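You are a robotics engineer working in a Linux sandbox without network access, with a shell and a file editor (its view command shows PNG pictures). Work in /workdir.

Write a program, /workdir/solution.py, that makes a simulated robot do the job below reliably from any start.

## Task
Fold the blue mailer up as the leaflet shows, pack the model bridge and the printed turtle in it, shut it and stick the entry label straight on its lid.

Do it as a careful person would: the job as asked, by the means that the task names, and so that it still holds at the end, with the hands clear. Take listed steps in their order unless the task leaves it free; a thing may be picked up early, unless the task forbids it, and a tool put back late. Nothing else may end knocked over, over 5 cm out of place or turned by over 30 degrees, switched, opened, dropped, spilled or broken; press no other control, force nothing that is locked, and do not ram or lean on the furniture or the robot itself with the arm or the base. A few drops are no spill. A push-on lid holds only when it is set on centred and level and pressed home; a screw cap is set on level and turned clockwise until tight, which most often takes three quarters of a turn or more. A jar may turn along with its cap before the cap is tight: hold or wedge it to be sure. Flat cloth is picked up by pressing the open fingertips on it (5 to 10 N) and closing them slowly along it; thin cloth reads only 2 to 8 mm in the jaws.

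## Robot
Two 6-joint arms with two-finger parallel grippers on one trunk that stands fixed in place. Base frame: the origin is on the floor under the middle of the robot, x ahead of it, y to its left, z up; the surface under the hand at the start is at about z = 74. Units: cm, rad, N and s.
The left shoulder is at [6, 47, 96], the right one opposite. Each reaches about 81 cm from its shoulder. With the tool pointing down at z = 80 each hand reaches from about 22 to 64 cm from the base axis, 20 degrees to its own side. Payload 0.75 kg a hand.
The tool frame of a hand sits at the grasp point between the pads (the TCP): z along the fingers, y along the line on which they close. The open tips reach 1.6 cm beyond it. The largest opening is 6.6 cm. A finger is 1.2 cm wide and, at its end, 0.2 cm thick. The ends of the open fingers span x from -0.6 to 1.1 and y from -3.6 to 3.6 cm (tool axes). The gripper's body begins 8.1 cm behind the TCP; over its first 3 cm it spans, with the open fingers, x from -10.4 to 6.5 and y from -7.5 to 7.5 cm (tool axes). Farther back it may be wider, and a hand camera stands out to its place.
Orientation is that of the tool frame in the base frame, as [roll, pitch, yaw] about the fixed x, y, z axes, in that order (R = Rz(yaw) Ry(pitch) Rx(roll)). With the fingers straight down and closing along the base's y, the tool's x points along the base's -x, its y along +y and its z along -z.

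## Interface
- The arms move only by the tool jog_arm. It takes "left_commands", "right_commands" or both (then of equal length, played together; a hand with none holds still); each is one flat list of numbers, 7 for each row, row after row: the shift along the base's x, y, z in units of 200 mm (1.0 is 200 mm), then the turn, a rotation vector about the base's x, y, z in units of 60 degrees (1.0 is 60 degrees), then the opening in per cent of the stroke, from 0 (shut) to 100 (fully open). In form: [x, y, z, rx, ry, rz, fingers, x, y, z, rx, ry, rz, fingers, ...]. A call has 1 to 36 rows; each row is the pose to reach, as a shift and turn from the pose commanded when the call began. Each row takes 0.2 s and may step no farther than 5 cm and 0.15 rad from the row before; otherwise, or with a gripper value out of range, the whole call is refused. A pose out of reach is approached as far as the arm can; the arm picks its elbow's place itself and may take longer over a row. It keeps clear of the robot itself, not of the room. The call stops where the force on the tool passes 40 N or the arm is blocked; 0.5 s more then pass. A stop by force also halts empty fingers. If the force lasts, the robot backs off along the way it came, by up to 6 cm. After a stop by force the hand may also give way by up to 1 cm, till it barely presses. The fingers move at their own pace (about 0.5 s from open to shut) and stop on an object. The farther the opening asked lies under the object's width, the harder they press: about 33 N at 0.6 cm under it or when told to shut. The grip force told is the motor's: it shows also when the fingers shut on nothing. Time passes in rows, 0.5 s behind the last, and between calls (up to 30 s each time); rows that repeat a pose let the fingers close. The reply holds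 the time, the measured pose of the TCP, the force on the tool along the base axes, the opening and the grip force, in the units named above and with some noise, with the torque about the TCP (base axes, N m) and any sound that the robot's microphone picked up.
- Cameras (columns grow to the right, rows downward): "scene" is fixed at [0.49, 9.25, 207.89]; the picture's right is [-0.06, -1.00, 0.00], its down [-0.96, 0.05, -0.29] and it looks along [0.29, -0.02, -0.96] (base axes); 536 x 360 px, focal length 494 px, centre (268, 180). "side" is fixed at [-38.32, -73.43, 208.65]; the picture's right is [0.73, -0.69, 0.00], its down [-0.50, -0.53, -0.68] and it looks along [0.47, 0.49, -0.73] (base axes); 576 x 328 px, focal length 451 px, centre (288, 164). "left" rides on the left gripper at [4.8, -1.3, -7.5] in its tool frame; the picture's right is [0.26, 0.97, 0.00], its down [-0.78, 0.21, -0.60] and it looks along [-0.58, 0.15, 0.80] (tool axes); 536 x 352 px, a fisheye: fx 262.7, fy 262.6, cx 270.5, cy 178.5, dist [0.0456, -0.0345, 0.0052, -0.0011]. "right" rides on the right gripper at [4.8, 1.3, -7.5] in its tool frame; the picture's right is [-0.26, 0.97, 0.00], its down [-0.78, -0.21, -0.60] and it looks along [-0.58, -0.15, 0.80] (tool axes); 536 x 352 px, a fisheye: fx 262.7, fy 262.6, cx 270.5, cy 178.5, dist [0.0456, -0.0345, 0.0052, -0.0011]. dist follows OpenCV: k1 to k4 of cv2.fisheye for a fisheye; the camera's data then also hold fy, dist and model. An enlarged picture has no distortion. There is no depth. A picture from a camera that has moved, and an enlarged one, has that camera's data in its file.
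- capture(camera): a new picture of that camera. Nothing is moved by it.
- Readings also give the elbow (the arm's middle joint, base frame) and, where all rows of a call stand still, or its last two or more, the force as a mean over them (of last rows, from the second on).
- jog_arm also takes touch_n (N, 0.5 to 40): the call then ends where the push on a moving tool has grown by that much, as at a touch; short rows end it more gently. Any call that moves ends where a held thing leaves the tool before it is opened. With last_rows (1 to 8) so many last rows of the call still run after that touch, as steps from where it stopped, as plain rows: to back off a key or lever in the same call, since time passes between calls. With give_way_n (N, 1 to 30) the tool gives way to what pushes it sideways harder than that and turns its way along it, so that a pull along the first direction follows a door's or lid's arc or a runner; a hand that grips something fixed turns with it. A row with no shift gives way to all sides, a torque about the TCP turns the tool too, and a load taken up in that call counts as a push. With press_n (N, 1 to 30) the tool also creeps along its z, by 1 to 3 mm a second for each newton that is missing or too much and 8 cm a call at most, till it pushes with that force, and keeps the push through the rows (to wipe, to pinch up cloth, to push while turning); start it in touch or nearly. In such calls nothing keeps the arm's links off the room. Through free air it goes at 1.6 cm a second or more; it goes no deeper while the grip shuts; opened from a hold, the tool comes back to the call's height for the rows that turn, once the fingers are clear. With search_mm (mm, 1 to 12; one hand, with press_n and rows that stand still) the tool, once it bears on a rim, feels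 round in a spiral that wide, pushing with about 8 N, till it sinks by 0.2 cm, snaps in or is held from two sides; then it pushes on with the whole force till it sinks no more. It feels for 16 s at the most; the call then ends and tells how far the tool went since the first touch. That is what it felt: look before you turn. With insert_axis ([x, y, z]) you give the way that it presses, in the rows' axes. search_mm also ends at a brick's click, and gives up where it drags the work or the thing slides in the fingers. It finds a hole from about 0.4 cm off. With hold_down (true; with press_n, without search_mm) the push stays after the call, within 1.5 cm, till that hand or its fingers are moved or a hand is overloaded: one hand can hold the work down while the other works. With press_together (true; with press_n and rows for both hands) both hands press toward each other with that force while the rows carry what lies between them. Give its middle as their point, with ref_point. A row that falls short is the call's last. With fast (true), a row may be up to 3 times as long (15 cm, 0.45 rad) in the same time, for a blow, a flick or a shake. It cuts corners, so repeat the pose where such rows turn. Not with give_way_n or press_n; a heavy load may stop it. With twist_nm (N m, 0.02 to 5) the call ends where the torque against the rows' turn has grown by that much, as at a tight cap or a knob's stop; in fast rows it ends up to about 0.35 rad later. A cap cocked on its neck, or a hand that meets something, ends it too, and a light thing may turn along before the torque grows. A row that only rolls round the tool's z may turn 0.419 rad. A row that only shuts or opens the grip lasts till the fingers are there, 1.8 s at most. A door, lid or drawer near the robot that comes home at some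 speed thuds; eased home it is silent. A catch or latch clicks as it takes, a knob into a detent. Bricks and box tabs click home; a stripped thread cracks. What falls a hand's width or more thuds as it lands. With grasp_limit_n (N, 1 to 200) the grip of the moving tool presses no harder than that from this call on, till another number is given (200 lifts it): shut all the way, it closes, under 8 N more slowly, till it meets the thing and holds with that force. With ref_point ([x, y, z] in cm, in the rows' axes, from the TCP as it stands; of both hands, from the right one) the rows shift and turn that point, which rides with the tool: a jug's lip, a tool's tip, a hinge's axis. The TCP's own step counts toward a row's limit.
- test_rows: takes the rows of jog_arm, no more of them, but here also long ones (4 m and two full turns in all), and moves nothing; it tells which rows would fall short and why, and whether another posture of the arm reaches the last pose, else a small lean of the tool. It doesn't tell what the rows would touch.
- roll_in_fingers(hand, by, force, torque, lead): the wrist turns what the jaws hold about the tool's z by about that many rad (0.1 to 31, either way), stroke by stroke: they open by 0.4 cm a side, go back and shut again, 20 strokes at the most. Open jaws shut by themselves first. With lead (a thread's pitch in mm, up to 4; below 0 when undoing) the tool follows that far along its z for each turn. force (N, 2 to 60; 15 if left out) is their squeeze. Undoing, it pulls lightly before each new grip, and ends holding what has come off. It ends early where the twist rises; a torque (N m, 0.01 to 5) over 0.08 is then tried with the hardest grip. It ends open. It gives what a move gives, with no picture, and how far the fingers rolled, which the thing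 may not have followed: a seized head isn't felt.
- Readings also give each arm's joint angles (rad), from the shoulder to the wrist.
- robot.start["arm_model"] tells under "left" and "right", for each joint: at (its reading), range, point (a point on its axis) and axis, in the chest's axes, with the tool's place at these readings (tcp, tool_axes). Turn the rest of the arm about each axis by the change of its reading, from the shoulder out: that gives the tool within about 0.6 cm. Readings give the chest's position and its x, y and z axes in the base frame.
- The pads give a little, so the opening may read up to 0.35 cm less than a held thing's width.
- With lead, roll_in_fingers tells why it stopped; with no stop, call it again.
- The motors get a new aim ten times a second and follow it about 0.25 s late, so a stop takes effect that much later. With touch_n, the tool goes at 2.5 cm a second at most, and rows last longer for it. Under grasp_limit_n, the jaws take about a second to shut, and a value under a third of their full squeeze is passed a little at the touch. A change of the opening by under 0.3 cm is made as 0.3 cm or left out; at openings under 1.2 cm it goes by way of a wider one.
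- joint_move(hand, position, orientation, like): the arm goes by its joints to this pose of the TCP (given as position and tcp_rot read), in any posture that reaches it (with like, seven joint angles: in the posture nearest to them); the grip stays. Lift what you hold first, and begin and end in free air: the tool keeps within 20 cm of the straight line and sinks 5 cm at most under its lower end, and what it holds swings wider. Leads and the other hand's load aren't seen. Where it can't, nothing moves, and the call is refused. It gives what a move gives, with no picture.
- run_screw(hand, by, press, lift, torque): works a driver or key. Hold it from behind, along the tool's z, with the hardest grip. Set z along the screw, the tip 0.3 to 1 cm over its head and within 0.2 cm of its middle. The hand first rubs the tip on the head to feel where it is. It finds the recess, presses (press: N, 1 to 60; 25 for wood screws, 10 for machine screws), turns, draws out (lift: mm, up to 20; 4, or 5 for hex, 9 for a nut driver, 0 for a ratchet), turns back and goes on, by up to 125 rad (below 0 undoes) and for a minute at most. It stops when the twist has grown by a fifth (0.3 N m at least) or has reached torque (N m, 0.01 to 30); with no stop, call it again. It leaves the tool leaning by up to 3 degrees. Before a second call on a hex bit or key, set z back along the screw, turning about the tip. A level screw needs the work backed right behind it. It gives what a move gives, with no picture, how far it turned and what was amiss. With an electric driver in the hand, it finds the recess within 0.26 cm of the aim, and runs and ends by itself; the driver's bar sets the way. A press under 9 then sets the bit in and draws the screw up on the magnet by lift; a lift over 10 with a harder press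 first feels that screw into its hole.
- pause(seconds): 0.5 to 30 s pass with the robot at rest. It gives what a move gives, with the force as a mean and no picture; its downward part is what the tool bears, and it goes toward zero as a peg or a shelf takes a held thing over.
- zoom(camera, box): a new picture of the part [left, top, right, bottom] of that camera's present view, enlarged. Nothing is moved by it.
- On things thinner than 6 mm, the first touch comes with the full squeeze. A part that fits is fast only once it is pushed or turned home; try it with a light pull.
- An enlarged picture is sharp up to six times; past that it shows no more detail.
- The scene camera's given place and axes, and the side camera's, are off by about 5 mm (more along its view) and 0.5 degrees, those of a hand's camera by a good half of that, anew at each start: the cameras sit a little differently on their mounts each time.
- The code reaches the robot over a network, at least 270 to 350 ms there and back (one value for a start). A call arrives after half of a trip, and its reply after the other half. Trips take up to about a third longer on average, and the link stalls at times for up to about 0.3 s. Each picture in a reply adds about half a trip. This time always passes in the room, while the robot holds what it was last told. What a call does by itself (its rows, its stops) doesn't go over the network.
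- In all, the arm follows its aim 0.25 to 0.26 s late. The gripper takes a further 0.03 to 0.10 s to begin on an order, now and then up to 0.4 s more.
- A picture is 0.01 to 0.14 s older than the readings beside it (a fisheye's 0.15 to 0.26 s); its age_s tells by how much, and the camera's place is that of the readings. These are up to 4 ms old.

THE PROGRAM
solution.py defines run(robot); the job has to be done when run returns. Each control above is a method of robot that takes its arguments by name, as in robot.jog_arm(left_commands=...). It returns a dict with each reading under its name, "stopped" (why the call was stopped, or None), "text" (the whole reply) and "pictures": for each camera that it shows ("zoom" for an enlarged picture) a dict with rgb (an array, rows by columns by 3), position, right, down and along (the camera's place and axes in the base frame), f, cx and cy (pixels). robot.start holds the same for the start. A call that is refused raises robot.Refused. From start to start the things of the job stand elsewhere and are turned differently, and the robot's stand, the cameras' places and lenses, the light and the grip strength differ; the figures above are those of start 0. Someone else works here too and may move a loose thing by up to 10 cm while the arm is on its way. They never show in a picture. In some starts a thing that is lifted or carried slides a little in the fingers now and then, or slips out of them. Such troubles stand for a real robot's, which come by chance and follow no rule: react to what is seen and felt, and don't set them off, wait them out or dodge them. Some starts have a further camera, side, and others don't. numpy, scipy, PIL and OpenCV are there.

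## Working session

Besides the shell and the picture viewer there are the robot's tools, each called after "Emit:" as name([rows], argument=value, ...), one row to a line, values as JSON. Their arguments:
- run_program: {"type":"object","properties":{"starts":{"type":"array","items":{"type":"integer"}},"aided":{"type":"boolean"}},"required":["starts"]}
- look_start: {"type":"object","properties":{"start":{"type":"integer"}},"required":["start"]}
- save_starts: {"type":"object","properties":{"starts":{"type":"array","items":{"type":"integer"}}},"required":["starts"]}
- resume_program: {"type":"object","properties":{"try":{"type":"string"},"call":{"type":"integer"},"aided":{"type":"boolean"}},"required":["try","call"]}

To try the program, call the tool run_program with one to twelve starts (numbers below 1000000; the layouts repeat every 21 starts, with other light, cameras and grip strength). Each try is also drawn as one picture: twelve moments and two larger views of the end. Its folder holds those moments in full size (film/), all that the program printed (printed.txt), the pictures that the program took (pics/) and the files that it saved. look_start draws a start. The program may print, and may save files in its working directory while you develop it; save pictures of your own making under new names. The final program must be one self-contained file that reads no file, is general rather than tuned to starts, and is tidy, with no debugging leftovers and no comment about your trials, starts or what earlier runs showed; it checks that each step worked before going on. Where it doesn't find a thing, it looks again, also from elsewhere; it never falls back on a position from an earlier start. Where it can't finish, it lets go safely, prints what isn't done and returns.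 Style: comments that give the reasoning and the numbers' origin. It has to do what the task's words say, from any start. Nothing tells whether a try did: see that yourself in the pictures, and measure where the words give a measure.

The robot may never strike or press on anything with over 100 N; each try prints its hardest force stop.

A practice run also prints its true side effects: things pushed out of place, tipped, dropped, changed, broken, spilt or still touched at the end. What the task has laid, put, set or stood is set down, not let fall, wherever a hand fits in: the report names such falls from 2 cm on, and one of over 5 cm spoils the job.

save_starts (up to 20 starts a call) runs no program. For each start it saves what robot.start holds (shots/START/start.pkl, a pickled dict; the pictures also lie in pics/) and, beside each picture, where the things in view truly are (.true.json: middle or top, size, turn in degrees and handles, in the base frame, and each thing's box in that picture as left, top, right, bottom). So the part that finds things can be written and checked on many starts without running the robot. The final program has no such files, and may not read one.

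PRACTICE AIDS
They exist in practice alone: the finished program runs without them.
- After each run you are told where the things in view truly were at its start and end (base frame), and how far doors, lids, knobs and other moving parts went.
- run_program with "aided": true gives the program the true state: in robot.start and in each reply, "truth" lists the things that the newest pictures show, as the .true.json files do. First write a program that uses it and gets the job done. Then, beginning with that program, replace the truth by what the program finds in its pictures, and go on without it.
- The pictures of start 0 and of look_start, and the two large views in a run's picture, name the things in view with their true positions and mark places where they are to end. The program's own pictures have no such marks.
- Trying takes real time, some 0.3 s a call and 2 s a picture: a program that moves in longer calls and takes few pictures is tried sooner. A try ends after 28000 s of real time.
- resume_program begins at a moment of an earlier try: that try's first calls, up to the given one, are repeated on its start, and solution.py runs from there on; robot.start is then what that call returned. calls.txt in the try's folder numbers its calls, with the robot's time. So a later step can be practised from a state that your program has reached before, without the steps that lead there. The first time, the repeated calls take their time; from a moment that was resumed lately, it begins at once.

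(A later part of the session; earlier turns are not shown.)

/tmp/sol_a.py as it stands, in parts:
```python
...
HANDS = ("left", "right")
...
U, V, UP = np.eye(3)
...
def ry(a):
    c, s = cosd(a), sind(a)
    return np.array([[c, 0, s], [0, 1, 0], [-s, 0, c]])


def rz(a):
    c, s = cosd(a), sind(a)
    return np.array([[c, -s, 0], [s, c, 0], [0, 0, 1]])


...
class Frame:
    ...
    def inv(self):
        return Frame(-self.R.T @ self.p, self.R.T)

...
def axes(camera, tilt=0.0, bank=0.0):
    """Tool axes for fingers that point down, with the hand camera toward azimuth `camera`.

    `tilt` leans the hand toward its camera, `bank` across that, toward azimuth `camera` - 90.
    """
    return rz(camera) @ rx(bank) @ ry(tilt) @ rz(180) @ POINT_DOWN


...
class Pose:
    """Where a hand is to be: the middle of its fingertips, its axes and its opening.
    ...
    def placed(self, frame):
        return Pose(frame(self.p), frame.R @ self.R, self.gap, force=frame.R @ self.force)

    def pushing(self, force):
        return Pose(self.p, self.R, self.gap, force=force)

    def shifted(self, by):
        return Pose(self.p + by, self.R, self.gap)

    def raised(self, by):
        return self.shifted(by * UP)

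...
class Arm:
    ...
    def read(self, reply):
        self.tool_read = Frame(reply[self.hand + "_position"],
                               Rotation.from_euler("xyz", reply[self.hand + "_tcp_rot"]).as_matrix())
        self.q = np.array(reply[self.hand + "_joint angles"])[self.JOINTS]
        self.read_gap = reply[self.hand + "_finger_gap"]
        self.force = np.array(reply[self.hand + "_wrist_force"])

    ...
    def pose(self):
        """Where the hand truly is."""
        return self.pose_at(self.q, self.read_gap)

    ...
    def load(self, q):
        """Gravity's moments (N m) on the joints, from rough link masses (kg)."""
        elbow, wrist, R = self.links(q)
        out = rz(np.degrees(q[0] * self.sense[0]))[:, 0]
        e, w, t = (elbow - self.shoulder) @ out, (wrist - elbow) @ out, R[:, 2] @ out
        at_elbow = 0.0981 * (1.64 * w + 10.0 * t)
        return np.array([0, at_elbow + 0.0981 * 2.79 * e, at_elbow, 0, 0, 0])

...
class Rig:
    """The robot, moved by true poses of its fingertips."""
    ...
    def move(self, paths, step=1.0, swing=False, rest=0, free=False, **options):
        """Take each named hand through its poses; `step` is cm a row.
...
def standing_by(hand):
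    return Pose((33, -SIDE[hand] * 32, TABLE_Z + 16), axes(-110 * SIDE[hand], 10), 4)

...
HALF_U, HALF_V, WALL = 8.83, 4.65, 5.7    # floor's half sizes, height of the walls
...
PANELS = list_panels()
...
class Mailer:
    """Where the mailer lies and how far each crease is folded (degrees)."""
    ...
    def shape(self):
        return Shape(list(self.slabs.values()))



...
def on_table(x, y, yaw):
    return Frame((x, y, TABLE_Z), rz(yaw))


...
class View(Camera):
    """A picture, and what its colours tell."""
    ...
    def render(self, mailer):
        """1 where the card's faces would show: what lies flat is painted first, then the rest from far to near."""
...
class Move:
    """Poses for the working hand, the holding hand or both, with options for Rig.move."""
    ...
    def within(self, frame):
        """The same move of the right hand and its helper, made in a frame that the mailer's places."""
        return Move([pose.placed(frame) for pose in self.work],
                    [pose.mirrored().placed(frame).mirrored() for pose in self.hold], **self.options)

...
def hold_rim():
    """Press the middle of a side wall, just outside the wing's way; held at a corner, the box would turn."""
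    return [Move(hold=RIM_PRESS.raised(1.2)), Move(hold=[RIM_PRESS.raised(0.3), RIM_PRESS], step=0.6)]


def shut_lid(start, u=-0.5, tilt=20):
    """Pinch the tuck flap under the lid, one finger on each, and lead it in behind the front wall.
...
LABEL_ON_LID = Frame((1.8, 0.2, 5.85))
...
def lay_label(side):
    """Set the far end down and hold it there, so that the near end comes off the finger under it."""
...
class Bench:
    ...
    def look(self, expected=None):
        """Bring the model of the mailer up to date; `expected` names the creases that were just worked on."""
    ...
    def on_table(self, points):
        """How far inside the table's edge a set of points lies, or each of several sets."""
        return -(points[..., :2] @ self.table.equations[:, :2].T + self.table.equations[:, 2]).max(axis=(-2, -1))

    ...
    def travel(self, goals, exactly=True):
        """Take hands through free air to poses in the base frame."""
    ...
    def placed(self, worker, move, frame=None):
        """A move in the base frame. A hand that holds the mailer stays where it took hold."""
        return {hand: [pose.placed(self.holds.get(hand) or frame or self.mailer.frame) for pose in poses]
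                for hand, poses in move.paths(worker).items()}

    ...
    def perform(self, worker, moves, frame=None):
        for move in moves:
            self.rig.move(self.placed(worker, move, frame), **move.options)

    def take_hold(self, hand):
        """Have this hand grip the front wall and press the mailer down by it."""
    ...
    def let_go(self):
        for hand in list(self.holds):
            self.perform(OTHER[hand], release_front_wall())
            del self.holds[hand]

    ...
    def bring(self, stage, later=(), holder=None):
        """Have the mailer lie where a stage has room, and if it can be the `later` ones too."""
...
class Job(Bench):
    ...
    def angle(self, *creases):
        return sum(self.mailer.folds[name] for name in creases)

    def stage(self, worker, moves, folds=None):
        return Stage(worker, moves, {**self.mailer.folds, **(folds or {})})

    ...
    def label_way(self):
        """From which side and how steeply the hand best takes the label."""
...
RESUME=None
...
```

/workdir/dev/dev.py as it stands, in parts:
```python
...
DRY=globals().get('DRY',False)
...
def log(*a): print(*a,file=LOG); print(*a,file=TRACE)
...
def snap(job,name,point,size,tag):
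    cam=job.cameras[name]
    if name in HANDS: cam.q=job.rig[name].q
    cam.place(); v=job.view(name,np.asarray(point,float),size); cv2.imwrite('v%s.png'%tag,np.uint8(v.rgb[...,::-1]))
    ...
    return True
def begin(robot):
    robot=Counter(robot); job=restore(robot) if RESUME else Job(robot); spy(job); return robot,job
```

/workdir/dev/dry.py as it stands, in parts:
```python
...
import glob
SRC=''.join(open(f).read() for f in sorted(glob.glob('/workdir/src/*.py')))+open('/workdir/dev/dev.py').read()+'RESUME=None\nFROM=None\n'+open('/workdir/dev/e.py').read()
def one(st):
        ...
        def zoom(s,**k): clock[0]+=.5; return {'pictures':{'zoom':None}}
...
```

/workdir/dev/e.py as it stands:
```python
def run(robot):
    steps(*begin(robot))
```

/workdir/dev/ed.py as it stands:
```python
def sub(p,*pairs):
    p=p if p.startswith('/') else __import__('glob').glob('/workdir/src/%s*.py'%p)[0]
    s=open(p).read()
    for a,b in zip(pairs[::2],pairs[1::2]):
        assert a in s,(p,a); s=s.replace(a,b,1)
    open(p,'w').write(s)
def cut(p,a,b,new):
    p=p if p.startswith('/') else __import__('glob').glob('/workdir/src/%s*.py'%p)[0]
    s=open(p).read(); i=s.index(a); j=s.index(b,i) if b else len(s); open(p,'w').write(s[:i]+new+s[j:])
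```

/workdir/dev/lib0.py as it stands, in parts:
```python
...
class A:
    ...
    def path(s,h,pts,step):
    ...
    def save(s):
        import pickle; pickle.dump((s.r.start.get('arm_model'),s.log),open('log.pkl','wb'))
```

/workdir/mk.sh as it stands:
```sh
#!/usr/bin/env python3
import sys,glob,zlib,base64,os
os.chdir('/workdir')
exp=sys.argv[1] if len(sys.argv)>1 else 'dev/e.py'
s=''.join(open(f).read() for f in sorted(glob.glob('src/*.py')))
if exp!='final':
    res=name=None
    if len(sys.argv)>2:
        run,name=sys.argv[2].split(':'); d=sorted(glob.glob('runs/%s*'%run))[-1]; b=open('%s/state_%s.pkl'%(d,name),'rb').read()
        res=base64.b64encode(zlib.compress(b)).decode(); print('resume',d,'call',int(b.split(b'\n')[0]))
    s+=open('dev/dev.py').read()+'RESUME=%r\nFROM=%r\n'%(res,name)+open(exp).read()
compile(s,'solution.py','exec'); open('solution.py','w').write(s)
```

```bash
cd /workdir; cat $(ls -d runs/* | tail -1)/log.txt
```

```text
  slide 403 (39.0 -4.5 -90) got (38.3 -4.8 -93)
  slide 410 (39.0 -4.5 -90) got (39.0 -4.4 -90)
C 0 [-7.68 -1.13  6.51] F[ 3  0 22] [-7.67 -1.2   6.52] F[ 3 -1 22] [-7.94 -0.32  7.69] F[ 4  6 -6]
C 0.15 [-8.27 -0.68  6.56] F[ 0 -2 25] [-9.19 -2.07  3.32] F[ 0 -1  2] [-8.4  -0.12  7.69] F[ 2  7 -6]
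C 0.3 [-8.53 -0.64  6.42] F[-2 -4 26] [-9.39 -2.14  3.28] F[1 3 0] [-8.56 -0.33  7.43] F[ 3  6 -6]
C 0.45 [-9.58 -1.7   3.61] F[0 1 2] [-9.58 -1.98  3.25] F[ 0 -1  3] [-8.71 -0.11  7.73] F[ 3  5 -6]
C 0.2 [-8.1  -0.97  6.54] F[-1 -3 24] [-7.6  -1.74  6.39] F[ 4 -2 20] [-8.27 -0.17  7.71] F[ 3  6 -7]
B 0 [-8.24 -0.55  6.07] F[-2 -1 24] [-8.24 -0.55  6.07] F[ 0 -1 24] [-8.1  -0.28  7.37] F[ 2  5 -6]
B 0.15 [-8.41 -0.54  6.04] F[ 3  0 24] [-8.41 -0.56  6.03] F[ 5  2 23] [-8.33 -0.38  7.21] F[ 3  5 -7]
B 0.3 [-8.76 -0.43  5.87] F[-2 -2 24] [-8.83 -0.4   5.86] F[-1  0 23] [-8.64  0.04  7.13] F[ 2  5 -7]
B 0.45 [-8.84 -0.67  5.88] F[-1 -2 24] [-8.84 -0.67  5.88] F[-2 -3 23] [-8.67 -0.32  7.18] F[ 2  5 -6]
B 0.2 [-8.43 -0.52  6.  ] F[ 0  0 25] [-8.39 -0.52  6.07] F[ 2  0 24] [-8.39 -0.7   6.21] F[  5   5 -15]
   rec [-8.97 -1.88  6.92] F[15  5 -9]
  L 470 (38.4 -3.2 -89) a0.97 e(-0.1 0.0 1) TILT 2 lwt=92/78* liw=88/101*
D the left hand finds no free way to [38.  5. 82.]
A 0 [-8.06 -0.62  6.08] F[ 4  5 20] [-8.09 -0.59  6.09] F[ 5  2 20] [-7.93 -0.38  7.37] F[ 4  5 -6]
A 0.15 [-8.37 -0.46  6.08] F[ 4  2 21] [-8.4  -0.43  6.09] F[ 2  2 21] [-8.24 -0.21  7.46] F[ 3  5 -7]
A 0.3 [-8.6  -0.47  6.03] F[ 3 -1 23] [-8.62 -0.44  6.04] F[ 2  4 21] [-8.56 -0.36  7.24] F[ 4  4 -6]
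A 0.45 [-8.75 -0.48  6.05] F[ 3  2 22] [-8.75 -0.48  6.05] F[ 1  1 22] [-8.77 -0.19  7.22] F[ 3  4 -5]
A 0.2 [-8.41 -0.62  6.07] F[ 1 -1 24] [-8.41 -0.6   6.01] F[-1 -4 24] [-8.18 -0.35  7.24] F[ 2  6 -7]
```

```bash
cd /workdir && grep -B6 -A9 'rec \[' runs/072_start12/trace.txt | cut -c1-170; python3 - <<'E'
import glob
print(sorted(glob.glob('/workdir/runs/072_start12/pics/*.png'))[-4:])
E
```

```text
    m 463 perform l [-8.3 -0.3  6.3] e[-0.1 -0.2 -0.2] F[ 2  0 24] g0.0 | r [ 2.6 -4.4  3.4] e[-0.2 -0.3  0.1] F[-1  0 18] g0.2
    m 464 perform l [-8.3 -0.3  7.3] e[-0.1 -0.4 -1.1] F[  5   5 -15] g0.0 | r [ 2.6 -4.4  3.4] e[-0.2 -0.3  0.1] F[ 1 -2 23] g0.2
B 0.2 [-8.43 -0.52  6.  ] F[ 0  0 25] [-8.39 -0.52  6.07] F[ 2  0 24] [-8.39 -0.7   6.21] F[  5   5 -15]
    m 465 perform l [-8.3 -0.3  6.1] e[ 0.  -0.2 -0. ] F[-9 -7  8] g0.0 | r [ 2.6 -4.4  3.4] e[-0.1 -0.2  0.1] F[-1 -1 18] g0.2
    m 466 perform l [-8.2 -0.3  6.7] e[ 0.  -0.2  0. ] F[ 1  6 -5] g1.2 | r [ 2.6 -4.4  3.4] e[-0.1 -0.2  0.1] F[ 1 -2 23] g0.2
    m 467 perform l [-10.7  -0.3   7. ] e[ 1.7 -1.6 -0.1] F[15  5 -9] g1.2 | r [ 2.6 -4.4  3.4] e[-0.7 -1.1  0.1] F[-6 -2 16] g0.2
   rec [-8.97 -1.88  6.92] F[15  5 -9]
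  L 470 (38.4 -3.2 -89) a0.97 e(-0.1 0.0 1) TILT 2 lwt=92/78* liw=88/101*
D the left hand finds no free way to [38.  5. 82.]
    m 471 travel l [-8.1 -0.3  7.5] e[ 0.1 -0.  -0.2] F[-1  0 -5] g0.0 | r [ 3.2 -3.6  3.4] e[-1.2 -1.6 -0.1] F[-6 -1 15] g0.2
    m 472 perform l [-8.1 -0.3  6.3] e[ 0.  -0.3 -0.2] F[ 4  5 20] g0.0 | r [ 3.2 -3.6  3.4] e[-1.2 -1.6 -0.1] F[-8  1 14] g0.2
    m 473 perform l [-8.1 -0.3  6.3] e[ 0.  -0.3 -0.2] F[ 5  2 20] g0.0 | r [ 3.2 -3.6  3.4] e[-1.2 -1.6 -0.1] F[-7  0 14] g0.2
    m 474 perform l [-8.1 -0.3  7.3] e[ 0.2 -0.1  0.1] F[ 4  5 -6] g0.0 | r [ 3.2 -3.6  3.4] e[-1.2 -1.6 -0.1] F[-5 -1 17] g0.2
A 0 [-8.06 -0.62  6.08] F[ 4  5 20] [-8.09 -0.59  6.09] F[ 5  2 20] [-7.93 -0.38  7.37] F[ 4  5 -6]
    m 475 travel l [-8.3 -0.3  7.5] e[-0.   0.  -0.1] F[ 3  4 -7] g0.0 | r [ 3.2 -3.6  3.4] e[-1.1 -1.5 -0.1] F[-5 -2 17] g0.2
    m 476 perform l [-8.2 -0.3  6.3] e[-0.1 -0.2 -0.2] F[ 4  2 21] g0.0 | r [ 3.2 -3.6  3.4] e[-1.1 -1.5 -0.1] F[-7  0 14] g0.2
['/workdir/runs/072_start12/pics/477_zoom.png', '/workdir/runs/072_start12/pics/523_zoom.png', '/workdir/runs/072_start12/pics/524_zoom.png', '/workdir/runs/072_start12/pics/525_zoom.png']
```

```bash
cd /workdir && cat > dev/x.py <<'E'
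def run(robot):
    robot,job=begin(robot); s=job
    moves = hold_rim() + shut_lid(s.angle("lid"))
    laying = [move.within(LABEL_ON_LID) for move in lay_label(s.label_way()[0])]
    s.bring(s.stage("right", moves + laying), holder="left")
    s.let_go(); s.look()
    s.travel({'left':standing_by('left')})
    s.take_hold('right')
    L=s.rig['left']; hooks=0
    def st():
        F=s.mailer.frame; return '%.2f %.1f %.2f F%d,%d,%d'%(*F.inv()(L.pose.p),*np.round(F.R.T@L.force))
    def go(*p,**k): s.perform('right',[Move(hold=list(p),step=.5,**k)])
    def hooked(P): return L.pose.p[2]-74<P.p[2]+.55
    for rnd in range(2):
     for tag,R,v,z,f in (('T48',ry(48)@axes(-90),-.3,6.1,32),('L',rz(-75) @ ry(49) @ axes(78),-3.2,6.1,34),('A',ry(70)@axes(-90),-.3,6.3,31)):
      if tag=='L': R=ry(49)@axes(-90)
      out=''
      for u in (8.2,8.35,8.5,8.65,8.3,8.4,8.55):
        P=Pose((u,v,z),R,force=-f*UP)
        try:
            s.travel({'left':s.placed('right',Move(hold=P.raised(1)))['left'][0]},exactly=False)
            if u in(8.2,8.3): s.look()
            go(P.raised(.3),P,P,P,P.pushing((0,4,-f)),P.pushing((3,0,-f)),P.pushing((0,-4,-f)),P.pushing((-3,0,-f)),P,rest=6); a=st()
            go(P.raised(.3),P.raised(1),rest=2)
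            if not hooked(P): out+=' | '+a; continue
            log('HOOK',tag,u,a,'->',st()); snap(s,'left',L.pose.p,3,'%02d'%hooks)
            ways=[('in',[P.raised(.1),P.shifted((-.7,0,.2)),P.shifted((-.7,0,1)),P.raised(1)]),('grip',[Pose(P.p,R,1.2,-UP)]*4+[P.raised(1)]),('up',[P.raised(2),P.raised(2),P.raised(1)])]
            for n,w in (ways[hooks%3:]+ways[:hooks%3])*2:
                go(*w,rest=2); log('    ',n,st())
                if not hooked(P): break
            else: return
            hooks+=1; s.look()
        except Trouble as t: log(tag,t); break
      log(tag,out)
E
./mk.sh dev/x.py 070_start12:10
```

```text
resume runs/070_start12 call 396
```

Emit:
resume_program(try="070_start12", call=396, aided=true)

```text
start 12: the program ran to its end; ended at 959 s after 41 calls; force stops 0; side effects: cp box front is still touched; cp box left roll is still touched; picture: runs/073_start12/film.png
truly, at the start (base frame, cm): blue mailer middle [38.9, 7.0, 74.1], turned -106.0 degrees; model bridge middle [53.2, 34.7, 74.9], turned 105.0 degrees; blue mailer inside top [39.3, 6.9, 74.3], turned -106.0 degrees; printed turtle middle [43.7, 44.1, 74.8], turned 39.0 degrees; entry label middle [61.0, -20.6, 81.5], turned -99.0 degrees; blue mailer left inner wall middle [43.9, 24.3, 74.1], turned to -0.0 degrees (shut 90.0, open 0.0); blue mailer left wall top middle [43.1, 21.3, 74.1], turned to -0.0 degrees (shut 90.0, open 0.0); blue mailer left front ear middle [34.8, 19.1, 74.1], turned to -0.0 degrees (shut 90.0, open 0.0); blue mailer right front ear middle [28.9, -1.0, 74.1], turned to -0.0 degrees (shut 90.0, open 0.0); blue mailer left outer wall middle [42.2, 18.2, 74.1], turned to -0.0 degrees (shut 90.0, open 0.0);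 blue mailer right outer wall middle [35.6, -4.2, 74.1], turned to -0.0 degrees (shut 90.0, open 0.0); blue mailer right wall top middle [34.7, -7.3, 74.1], turned to -0.0 degrees (shut 90.0, open 0.0); blue mailer right inner wall middle [33.9, -10.3, 74.1], turned to -0.0 degrees (shut 90.0, open 0.0); blue mailer front wall middle [31.7, 9.1, 74.1], turned to 0.0 degrees (shut 90.0, open 0.0); blue mailer right back ear middle [43.0, -5.1, 74.1], turned to 0.0 degrees (shut 90.0, open 0.0); blue mailer left back ear middle [48.9, 15.0, 74.1], turned to 0.0 degrees (shut 90.0, open 0.0)
truly, at the end (base frame, cm): blue mailer middle [38.8, -3.8, 74.4], turned -90.0 degrees; model bridge middle [39.1, -1.1, 75.5], turned -90.0 degrees; blue mailer inside top [39.2, -3.8, 74.5], turned -90.0 degrees; printed turtle middle [38.3, -7.4, 75.3], turned 179.0 degrees; entry label middle [61.0, -20.6, 81.5], turned -99.0 degrees; blue mailer left wall top middle [38.6, 4.6, 80.2], turned to 94.0 degrees (shut 90.0, open 0.0); blue mailer front wall middle [34.1, -3.9, 77.1], turned to 90.4 degrees (shut 90.0, open 0.0); blue mailer left outer wall middle [38.7, 5.0, 77.4], turned to 89.5 degrees (shut 90.0, open 0.0); blue mailer left inner wall middle [38.7, 4.3, 77.4], turned to 85.3 degrees (shut 90.0, open 0.0); blue mailer right front ear middle [36.1, -12.4, 76.9], turned to 89.4 degrees (shut 90.0, open 0.0); blue mailer right inner wall middle [38.8, -12.0, 77.1], turned to 85.1 degrees (shut 90.0, open 0.0); blue mailer right wall top middle [38.7, -12.4, 79.9], turned to 94.2 degrees (shut 90.0, open 0.0); blue mailer right outer wall middle [38.8, -12.7, 77.1], turned to 89.5 degrees (shut 90.0, open 0.0); blue mailer left lid wing middle [45.8, 3.8, 84.5],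 turned to 88.2 degrees (shut 90.0, open 0.0); blue mailer back wall middle [43.4, -3.8, 77.3], turned to 90.0 degrees (shut 90.0, open 0.0); blue mailer lid middle [47.0, -3.9, 82.7], turned to -57.1 degrees (shut 90.0, open 0.0)
truly, parts that move: blue mailer left inner wall turns from 90 (shut) to 0 (open) degrees: -0 at the start, -0 to 85.9 on the way, 85.3 at the end; blue mailer left wall top turns from 90 (shut) to 0 (open) degrees: -0 at the start, -0 to 95.2 on the way, 94 at the end; blue mailer left front ear turns from 90 (shut) to 0 (open) degrees: -0 at the start, -0 to 89.4 on the way, 89.4 at the end; blue mailer right front ear turns from 90 (shut) to 0 (open) degrees: -0 at the start, -0 to 89.4 on the way, 89.4 at the end; blue mailer left outer wall turns from 90 (shut) to 0 (open) degrees: -0 at the start, -0 to 89.6 on the way, 89.5 at the end; blue mailer right outer wall turns from 90 (shut) to 0 (open) degrees: -0 at the start, -0 to 89.5 on the way, 89.5 at the end; blue mailer right wall top turns from 90 (shut) to 0 (open) degrees: -0 at the start, -0 to 94.3 on the way, 94.2 at the end; blue mailer right inner wall turns from 90 (shut) to 0 (open) degrees: -0 at the start, -0 to 85.1 on the way, 85.1 at the end
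```

```bash
cd /workdir; cat $(ls -d runs/* | tail -1)/log.txt
```

```text
  slide 403 (39.0 -4.5 -90) got (38.3 -4.8 -93)
  slide 410 (39.0 -4.5 -90) got (39.0 -4.3 -89)
HOOK T48 8.2 -8.34 -0.4 5.96 F3,3,25 -> -8.43 -0.5 6.06 F6,6,-13
     in -8.33 -0.4 6.10 F9,8,-14
     grip -8.34 -0.4 6.09 F8,8,-7
     up -8.44 -0.6 6.32 F-1,-2,0
     in -8.27 -0.5 6.09 F8,7,-5
     grip -8.25 -0.4 6.11 F7,6,-4
     up -8.41 -0.6 6.36 F0,-1,-2
```

```bash
cd /workdir && tail -16 runs/073_start12/trace.txt | cut -c1-170
```

```text
  l 428 (39.1 -3.9 -90) a0.98 e(-0.1 0.1 -0)
    m 429 perform l [-8.2 -0.3  6.1] e[-0.1 -0.1 -0.1] F[ 3  3 25] g0.0 | r [ 2.7 -4.5  3.4] e[-0.3 -0.2  0.2] F[-1  0 19] g0.2
    m 430 perform l [-8.2 -0.3  7.1] e[-0.2 -0.2 -1. ] F[  6   6 -13] g0.0 | r [ 2.7 -4.5  3.4] e[-0.3 -0.2  0.2] F[-1 -2 20] g0.2
HOOK T48 8.2 -8.34 -0.4 5.96 F3,3,25 -> -8.43 -0.5 6.06 F6,6,-13
    m 432 perform l [-8.2 -0.3  7.1] e[-0.1 -0.1 -1. ] F[  9   8 -14] g0.0 | r [ 2.7 -4.5  3.4] e[-0.3 -0.2  0.2] F[-1 -2 20] g0.2
     in -8.33 -0.4 6.10 F9,8,-14
    m 433 perform l [-8.2 -0.3  7.1] e[-0.1 -0.1 -1. ] F[ 8  8 -7] g0.0 | r [ 2.7 -4.5  3.4] e[-0.3 -0.2  0.1] F[-1  0 18] g0.2
     grip -8.34 -0.4 6.09 F8,8,-7
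    m 434 perform l [-8.2 -0.3  7.1] e[-0.2 -0.3 -0.8] F[-1 -2  0] g0.0 | r [ 2.7 -4.5  3.4] e[-0.3 -0.2  0.2] F[-1  0 17] g0.2
     up -8.44 -0.6 6.32 F-1,-2,0
    m 435 perform l [-8.2 -0.3  7.1] e[-0.1 -0.2 -1. ] F[ 8  7 -5] g0.0 | r [ 2.7 -4.5  3.4] e[-0.2 -0.2  0. ] F[-1 -1 19] g0.2
     in -8.27 -0.5 6.09 F8,7,-5
    m 436 perform l [-8.2 -0.3  7.1] e[-0.1 -0.1 -1. ] F[ 7  6 -4] g0.0 | r [ 2.7 -4.5  3.4] e[-0.2 -0.2 -0. ] F[-3 -1 17] g0.2
     grip -8.25 -0.4 6.11 F7,6,-4
    m 437 perform l [-8.2 -0.3  7.1] e[-0.2 -0.3 -0.7] F[ 0 -1 -2] g0.0 | r [ 2.7 -4.5  3.4] e[-0.2 -0.3  0.1] F[-2  1 16] g0.2
     up -8.41 -0.6 6.36 F0,-1,-2
```

View /workdir/runs/073_start12/v00.png

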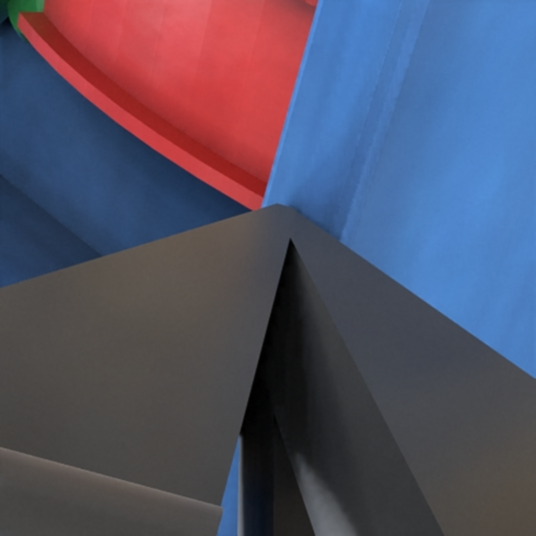

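```bash
cd /workdir && cat > dev/x.py <<'E'
def run(robot):
    robot,job=begin(robot); s=job
    moves = hold_rim() + shut_lid(s.angle("lid"))
    laying = [move.within(LABEL_ON_LID) for move in lay_label(s.label_way()[0])]
    s.bring(s.stage("right", moves + laying), holder="left")
    s.let_go(); s.look()
    s.travel({'left':standing_by('left')})
    s.take_hold('right')
    L=s.rig['left']; hooks=0
    def st():
        F=s.mailer.frame; return '%.2f %.1f %.2f F%d'%(*F.inv()(L.pose.p),L.force[2])
    def go(*p,**k): s.perform('right',[Move(hold=list(p),step=.5,**k)])
    def hooked(P): return L.pose.p[2]-74<P.p[2]+.55
    Z=(8.1,8.15,8.2,8.25,8.3,8.35,8.22,8.27)
    for tag,R,gap,v,z,f,us in (('A20',ry(70)@axes(-90),0,-.3,6.3,20,Z),('T20',ry(48)@axes(-90),0,-.3,6.1,20,Z),('E',axes(0,58),5.5,0,6.5,20,(7.9,8,8.1,8.2,8.3,8.05,8.15)),
            ('L',rz(-80)@ry(49)@axes(-10),0,-3.2,6.1,34,()),('L2',rz(-80)@ry(49)@axes(90),0,-3.2,6.1,34,(8.2,8.3,8.4,8.5,8.6,8.7,8.8,8.9)),('O',rz(-45)@ry(60)@axes(90),0,-.3,6.2,30,(8.2,8.3,8.4,8.5,8.6,8.7)),('T26',ry(48)@axes(-90),0,-.3,6.1,26,Z),('T32',ry(48)@axes(-90),0,-.3,6.1,32,(8.55,8.7,8.45)+Z)):
      out=''
      for i,u in enumerate(us):
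        P=Pose((u,v,z),R,gap,force=-f*UP)
        try:
            s.travel({'left':s.placed('right',Move(hold=P.raised(1)))['left'][0]},exactly=False)
            if i==0: s.look()
            go(P.raised(.3),P,P,P,P.pushing((0,4,-f)),P.pushing((3,0,-f)),P.pushing((0,-4,-f)),P.pushing((-3,0,-f)),P,rest=6); a=st()
            go(P.raised(.3),P.raised(1),rest=2)
            if not hooked(P): out+=' | '+a; continue
            log(tag,out); out=''; log('HOOK',tag,u,a,'->',st())
            T=lambda M,h=0,g=0: Pose(P.p+h*UP,M@R,g)
            ways=[('twist',[T(rz(25),1),T(rz(-25),1)]),('tilt',[T(ry(28),1),T(ry(-35),1)]),('v',[P.raised(.6).pushing((0,14,0)),P.raised(.6).pushing((0,-14,0))]),('in',[P.raised(.3).pushing((-15,0,0)),P.raised(1).pushing((-15,0,0))]),('out',[Pose(P.p,R,1.2,-UP,(15,0,0))]*4)]
            for n,w in ways[hooks%5:]+ways[:hooks%5]:
                try: go(*w,P.raised(0),P.raised(1),rest=2); log('    ',n,st())
                except Trouble as t: log(n,t)
                if not hooked(P): break
            else: return
            hooks+=1; s.look()
        except Trouble as t: log(tag,t); break
      log(tag,out)
E
./mk.sh dev/x.py 070_start12:10
```

```text
resume runs/070_start12 call 396
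```

Emit:
resume_program(try="070_start12", call=396, aided=true)

```text
start 12: the program ran to its end; ended at 1199 s after 124 calls; force stops 0; side effects: cp box front is still touched; cp box left roll is still touched; cp box left inner is still touched; picture: runs/074_start12/film.png
truly, at the start (base frame, cm): blue mailer middle [38.9, 7.0, 74.1], turned -106.0 degrees; model bridge middle [53.2, 34.7, 74.9], turned 105.0 degrees; blue mailer inside top [39.3, 6.9, 74.3], turned -106.0 degrees; printed turtle middle [43.7, 44.1, 74.8], turned 39.0 degrees; entry label middle [61.0, -20.6, 81.5], turned -99.0 degrees; blue mailer left inner wall middle [43.9, 24.3, 74.1], turned to -0.0 degrees (shut 90.0, open 0.0); blue mailer left wall top middle [43.1, 21.3, 74.1], turned to -0.0 degrees (shut 90.0, open 0.0); blue mailer left front ear middle [34.8, 19.1, 74.1], turned to -0.0 degrees (shut 90.0, open 0.0); blue mailer right front ear middle [28.9, -1.0, 74.1], turned to -0.0 degrees (shut 90.0, open 0.0); blue mailer left outer wall middle [42.2, 18.2, 74.1], turned to -0.0 degrees (shut 90.0, open 0.0); blue mailer right outer wall middle [35.6, -4.2, 74.1], turned to -0.0 degrees (shut 90.0, open 0.0); blue mailer right wall top middle [34.7, -7.3, 74.1], turned to -0.0 degrees (shut 90.0, open 0.0); blue mailer right inner wall middle [33.9, -10.3, 74.1], turned to -0.0 degrees (shut 90.0, open 0.0); blue mailer front wall middle [31.7, 9.1, 74.1], turned to 0.0 degrees (shut 90.0, open 0.0); blue mailer right back ear middle [43.0, -5.1, 74.1], turned to 0.0 degrees (shut 90.0, open 0.0); blue mailer left back ear middle [48.9, 15.0, 74.1], turned to 0.0 degrees (shut 90.0, open 0.0)
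truly, at the end (base frame, cm): blue mailer middle [39.5, -4.5, 74.1], turned -94.0 degrees; model bridge middle [39.7, -3.5, 75.2], turned -94.0 degrees; blue mailer inside top [39.9, -4.5, 74.3], turned -94.0 degrees; printed turtle middle [38.5, -9.5, 75.1], turned 175.0 degrees; entry label middle [61.0, -20.6, 81.5], turned -99.0 degrees; blue mailer front wall middle [34.8, -4.2, 77.0], turned to 90.2 degrees (shut 90.0, open 0.0); blue mailer left wall top middle [40.1, 4.4, 80.1], turned to 44.7 degrees (shut 90.0, open 0.0); blue mailer left inner wall middle [39.9, 1.4, 80.5], turned to 45.1 degrees (shut 90.0, open 0.0); blue mailer right front ear middle [36.3, -12.8, 76.8], turned to 89.4 degrees (shut 90.0, open 0.0); blue mailer left outer wall middle [40.1, 4.4, 77.0], turned to 87.0 degrees (shut 90.0, open 0.0); blue mailer right inner wall middle [38.9, -12.6, 77.0], turned to 85.2 degrees (shut 90.0, open 0.0); blue mailer right wall top middle [38.9, -13.0, 79.8], turned to 94.1 degrees (shut 90.0, open 0.0); blue mailer right outer wall middle [38.9, -13.4, 77.0], turned to 89.5 degrees (shut 90.0, open 0.0); blue mailer back wall middle [44.1, -4.8, 77.0], turned to 90.0 degrees (shut 90.0, open 0.0); blue mailer left lid wing middle [47.3, 2.7, 84.0], turned to 88.1 degrees (shut 90.0, open 0.0); blue mailer right lid wing middle [46.2, -12.7, 84.0], turned to 89.6 degrees (shut 90.0, open 0.0)
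truly, parts that move: blue mailer left inner wall turns from 90 (shut) to 0 (open) degrees: -0 at the start, -0 to 91.5 on the way, 45.1 at the end; blue mailer left wall top turns from 90 (shut) to 0 (open) degrees: -0 at the start, -0 to 95.1 on the way, 44.7 at the end; blue mailer left front ear turns from 90 (shut) to 0 (open) degrees: -0 at the start, -0 to 90.1 on the way, 89.1 at the end; blue mailer right front ear turns from 90 (shut) to 0 (open) degrees: -0 at the start, -0 to 89.4 on the way, 89.4 at the end; blue mailer left outer wall turns from 90 (shut) to 0 (open) degrees: -0 at the start, -0 to 90.5 on the way, 87 at the end; blue mailer right outer wall turns from 90 (shut) to 0 (open) degrees: -0 at the start, -0 to 89.5 on the way, 89.5 at the end; blue mailer right wall top turns from 90 (shut) to 0 (open) degrees: -0 at the start, -0 to 94.3 on the way, 94.1 at the end; blue mailer right inner wall turns from 90 (shut) to 0 (open) degrees: -0 at the start, -0 to 85.2 on the way, 85.2 at the end
```

```bash
cd /workdir; cat $(ls -d runs/* | tail -1)/log.txt
```

```text
  slide 403 (39.0 -4.5 -90) got (38.3 -4.8 -93)
  slide 410 (39.0 -4.5 -90) got (38.9 -4.5 -90)
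A20  | -8.19 -0.4 6.03 F16 | -8.10 -0.5 6.06 F15 | -8.25 -0.4 5.99 F16 | -8.38 -0.3 6.12 F14 | -8.33 -0.4 6.09 F14 | -8.44 -0.5 6.04 F16 | -8.22 -0.6 6.10 F15 | -8.29 -0.5 6.09 F14
T20  | -8.12 -0.3 5.96 F17 | -8.19 -0.4 5.98 F18 | -8.25 -0.4 6.05 F18 | -8.31 -0.4 6.08 F18 | -8.33 -0.2 6.05 F19 | -8.39 -0.3 6.02 F19 | -8.13 -0.3 6.05 F19 | -8.20 -0.6 6.04 F21
E  | -7.63 -0.4 6.37 F17 | -7.40 -0.6 6.30 F15 | -8.31 0.1 6.50 F17 | -8.22 0.0 6.52 F19 | -8.21 -0.1 6.54 F19 | -7.57 -0.4 6.30 F18 | -8.30 0.2 6.47 F17
L 
L2 
HOOK L2 8.2 -8.44 -3.3 6.00 F29 -> -8.47 -3.4 5.97 F-14
     twist -8.17 -3.1 7.08 F-5
L2 
HOOK L2 8.3 -8.24 -3.2 5.99 F27 -> -8.33 -3.7 6.05 F-14
     tilt -8.60 -3.3 6.39 F-8
     v -8.66 -3.2 6.38 F-9
     in -8.49 -3.4 6.42 F-9
     out -8.89 -3.0 6.36 F-10
     twist -8.61 -3.3 6.48 F-8
```

```bash
cd /workdir
cat runs/070_start2/pics/072_zoom.json; ls runs/070_start2/pics | head -8
cat > dev/rep.py <<'E'
import sys,pickle,glob,json,os,numpy as np,time
from PIL import Image
exec(''.join(open(f).read() for f in sorted(glob.glob('/workdir/src/*.py'))))
np.set_printoptions(suppress=True,precision=2,linewidth=200)
def ab(n): return 'lid' if n=='lid' else ''.join(w[0] for w in n.split())
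class Run:
    def __init__(s,name):
        s.d=sorted(glob.glob('/workdir/runs/%s'%name))[-1]; st=int(s.d.split('start')[1]); s.looks=[]
        class R: start=pickle.load(open(s.d+'/start.pkl' if os.path.exists(s.d+'/start.pkl') else f'/workdir/shots/{st}/start.pkl','rb'))
        s.rig=Rig(R)
        with open(s.d+'/looks.pkl','rb') as f:
            while 1:
                try: s.looks.append(pickle.load(f))
                except EOFError: break
    def pic(s,call):
        p=json.load(open('%s/pics/%03d_zoom.json'%(s.d,call))); p['rgb']=np.array(Image.open('%s/pics/%03d_zoom.png'%(s.d,call)).convert('RGB')); return p
    def at(s,call): return min(s.looks,key=lambda l:abs(l['views'][-1][1]-call))
    def views(s,l):
        for h in HANDS: s.rig[h].offsets,s.rig[h].mount=l['cal'][0][h]
        s.rig.scene_mount=l['cal'][1]; out=[]
        for name,call,arms in l['views']:
            for h in HANDS: s.rig[h].q,s.rig[h].read_gap=arms[h]
            out.append(View(s.rig,name,s.pic(call)))
        return out
def M(t): return Mailer(on_table(*t[0]),t[1])
def overlay(v,m):
    im=np.uint8(v.rgb).copy(); im[v.card==0]=im[v.card==0]*.6+np.array([40,0,40])
    if m is not None:
        r=v.render(m); im[cv2.morphologyEx(r,cv2.MORPH_GRADIENT,np.ones((2,2)))>0]=(255,255,0)
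    return im
def show(ims,cols=3,h=360,out='/tmp/a.png'):
    ims=[cv2.resize(i,(i.shape[1]*h//i.shape[0],h),interpolation=cv2.INTER_AREA) for i in ims]
    rows=[np.hstack(ims[i:i+cols]) for i in range(0,len(ims),cols)]; w=max(r.shape[1] for r in rows)
    Image.fromarray(np.vstack([np.pad(r,((0,0),(0,w-r.shape[1]),(0,0))) for r in rows])).save(out)
def tr(l): return {n:l['truth']['blue mailer '+n]['now'] for n in PANELS if 'blue mailer '+n in l['truth']}
if __name__=='__main__':
    ims=[]
    for a in sys.argv[1:]:
        n,cs=a.split(':'); r=Run(n)
        for c in cs.split(','):
            l=r.at(int(c)); vs=r.views(l); print([(v[0],v[1]) for v in l['views']],' '.join('%s=%.0f/%s'%(ab(k),v,'%.0f'%tr(l)[k] if k in tr(l) else '') for k,v in l['fit'][1].items() if abs(v)>3))
            ims+=[overlay(v,M(l['fit'])) for v in vs]+[np.zeros((360,2,3),np.uint8)]*(3-len(vs))
    show(ims)
E
python3 dev/rep.py 070_start2:72,132
```

```text
000_left.json
000_left.png
000_right.json
000_right.png
000_scene.json
000_scene.png
000_side.json
000_side.pngcat: runs/070_start2/pics/072_zoom.json: No such file or directory
Traceback (most recent call last):
  File "/workdir/dev/rep.py", line 41, in <module>
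    l=r.at(int(c)); vs=r.views(l); print([(v[0],v[1]) for v in l['views']],' '.join('%s=%.0f/%s'%(ab(k),v,'%.0f'%tr(l)[k] if k in tr(l) else '') for k,v in l['fit'][1].items() if abs(v)>3))
                       ~~~~~~~^^^
  File "/workdir/dev/rep.py", line 23, in views
    out.append(View(s.rig,name,s.pic(call)))
                               ~~~~~^^^^^^
  File "/workdir/dev/rep.py", line 16, in pic
    p=json.load(open('%s/pics/%03d_zoom.json'%(s.d,call))); p['rgb']=np.array(Image.open('%s/pics/%03d_zoom.png'%(s.d,call)).convert('RGB')); return p
                ~~~~^^^^^^^^^^^^^^^^^^^^^^^^^^^^^^^^^^^^^
FileNotFoundError: [Errno 2] No such file or directory: '/workdir/runs/070_start2/pics/070_zoom.json'
```

View /tmp/a.png

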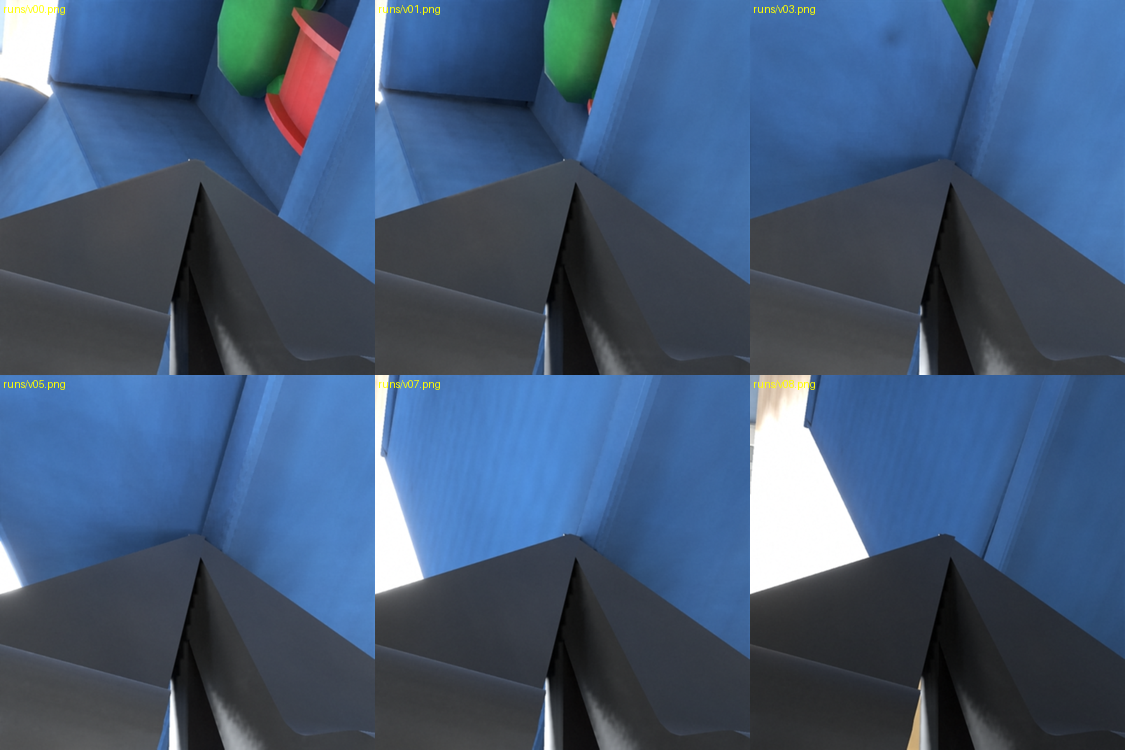

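```bash
cd /workdir && ls runs/070_start2/pics/*.png | sed 's/.*\///; s/_zoom.png//' | tr '\n' ' '; df -h . | tail -1; du -sh runs runs/070_start12
```

```text
000_left.png 000_right.png 000_scene.png 000_side.png 002 004 005 008 010 013 015 018 020 023 027 030 032 035 037 040 042 045 047 049 050 051 055 067 068 069 074 075 076 077 080 081 082 090 091 092 093 095 096 098 105 106 107 108 111 114 116 128 129 130 134 135 136 137 140 141 142 162 163 164 165 167 168 169 188 190 191 192 194 195 196 215 216 217 /dev/vda        252G  2.9G   79G   4% /
1.4G	runs
```

```bash
cd /workdir && sed -n '1,4p;70,72p' runs/070_start2/calls.txt | cut -c1-120; sed -n '1,2p;396,399p' runs/074_start12/calls.txt | cut -c1-100;  grep -c zoom runs/070_start2/calls.txt runs/074_start12/calls.txt; ls runs/070_start2/pics/*zoom.png | wc -l; ls runs/074_start12/pics/*zoom.png | wc -l; cat runs/070_start2/pics/090_zoom.json
```

```text
1 4.8 s jog_arm
2 5.2 s zoom
3 6.8 s zoom
4 7.7 s zoom
70 150.2 s zoom
71 150.9 s zoom
72 151.5 s zoom
1 5.1 s jog_arm
2 5.5 s zoom
396 880.2 s zoom
397 882.0 s zoom
398 886.8 s jog_arm
399 891.8 s jog_arm
runs/070_start2/calls.txt:74
runs/074_start12/calls.txt:243
74
32
{"position": [-6.1, -23.87, 208.33], "right": [0.3841, -0.9233, 0.0], "down": [-0.8463, -0.352, -0.3999], "along": [0.3692, 0.1536, -0.9166], "f": 1072.5, "cx": 247.4, "cy": 141.0, "age_s": 0.039}
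```

```bash
cd /workdir && python3 - <<'E'
import sys; sys.path.insert(0,'dev')
from ed import *
sub('/workdir/dev/rep.py',"""        p=json.load(open('%s/pics/%03d_zoom.json'%(s.d,call))); p['rgb']=np.array(Image.open('%s/pics/%03d_zoom.png'%(s.d,call)).convert('RGB')); return p""",
"""        f=s.files[call]; p=json.load(open(f[:-3]+'json')); p['rgb']=np.array(Image.open(f).convert('RGB')); return p""",
"        s.rig=Rig(R)\n","""        s.rig=Rig(R); z=[int(l.split()[0]) for l in open(s.d+'/calls.txt') if 'zoom' in l]
        s.files=dict(zip(z[::-1],sorted(glob.glob(s.d+'/pics/*zoom.png'),key=lambda f:-int(f.split('/')[-1].split('_')[0]))))
""")
sub('/workdir/dev/dev.py',"def begin(robot):\n","def begin(robot):\n    if not RESUME and not DRY: pickle.dump(robot.start,open('start.pkl','wb'))\n")
E
python3 dev/rep.py 070_start2:72,132
```

```text
[('scene', 70), ('left', 71), ('right', 72)] llw=7/17
[('scene', 130), ('left', 131), ('right', 132)] fw=-3/0 bw=10/-0 lid=-15/ lbe=-10/0 llw=55/56 rbe=-11/0
```

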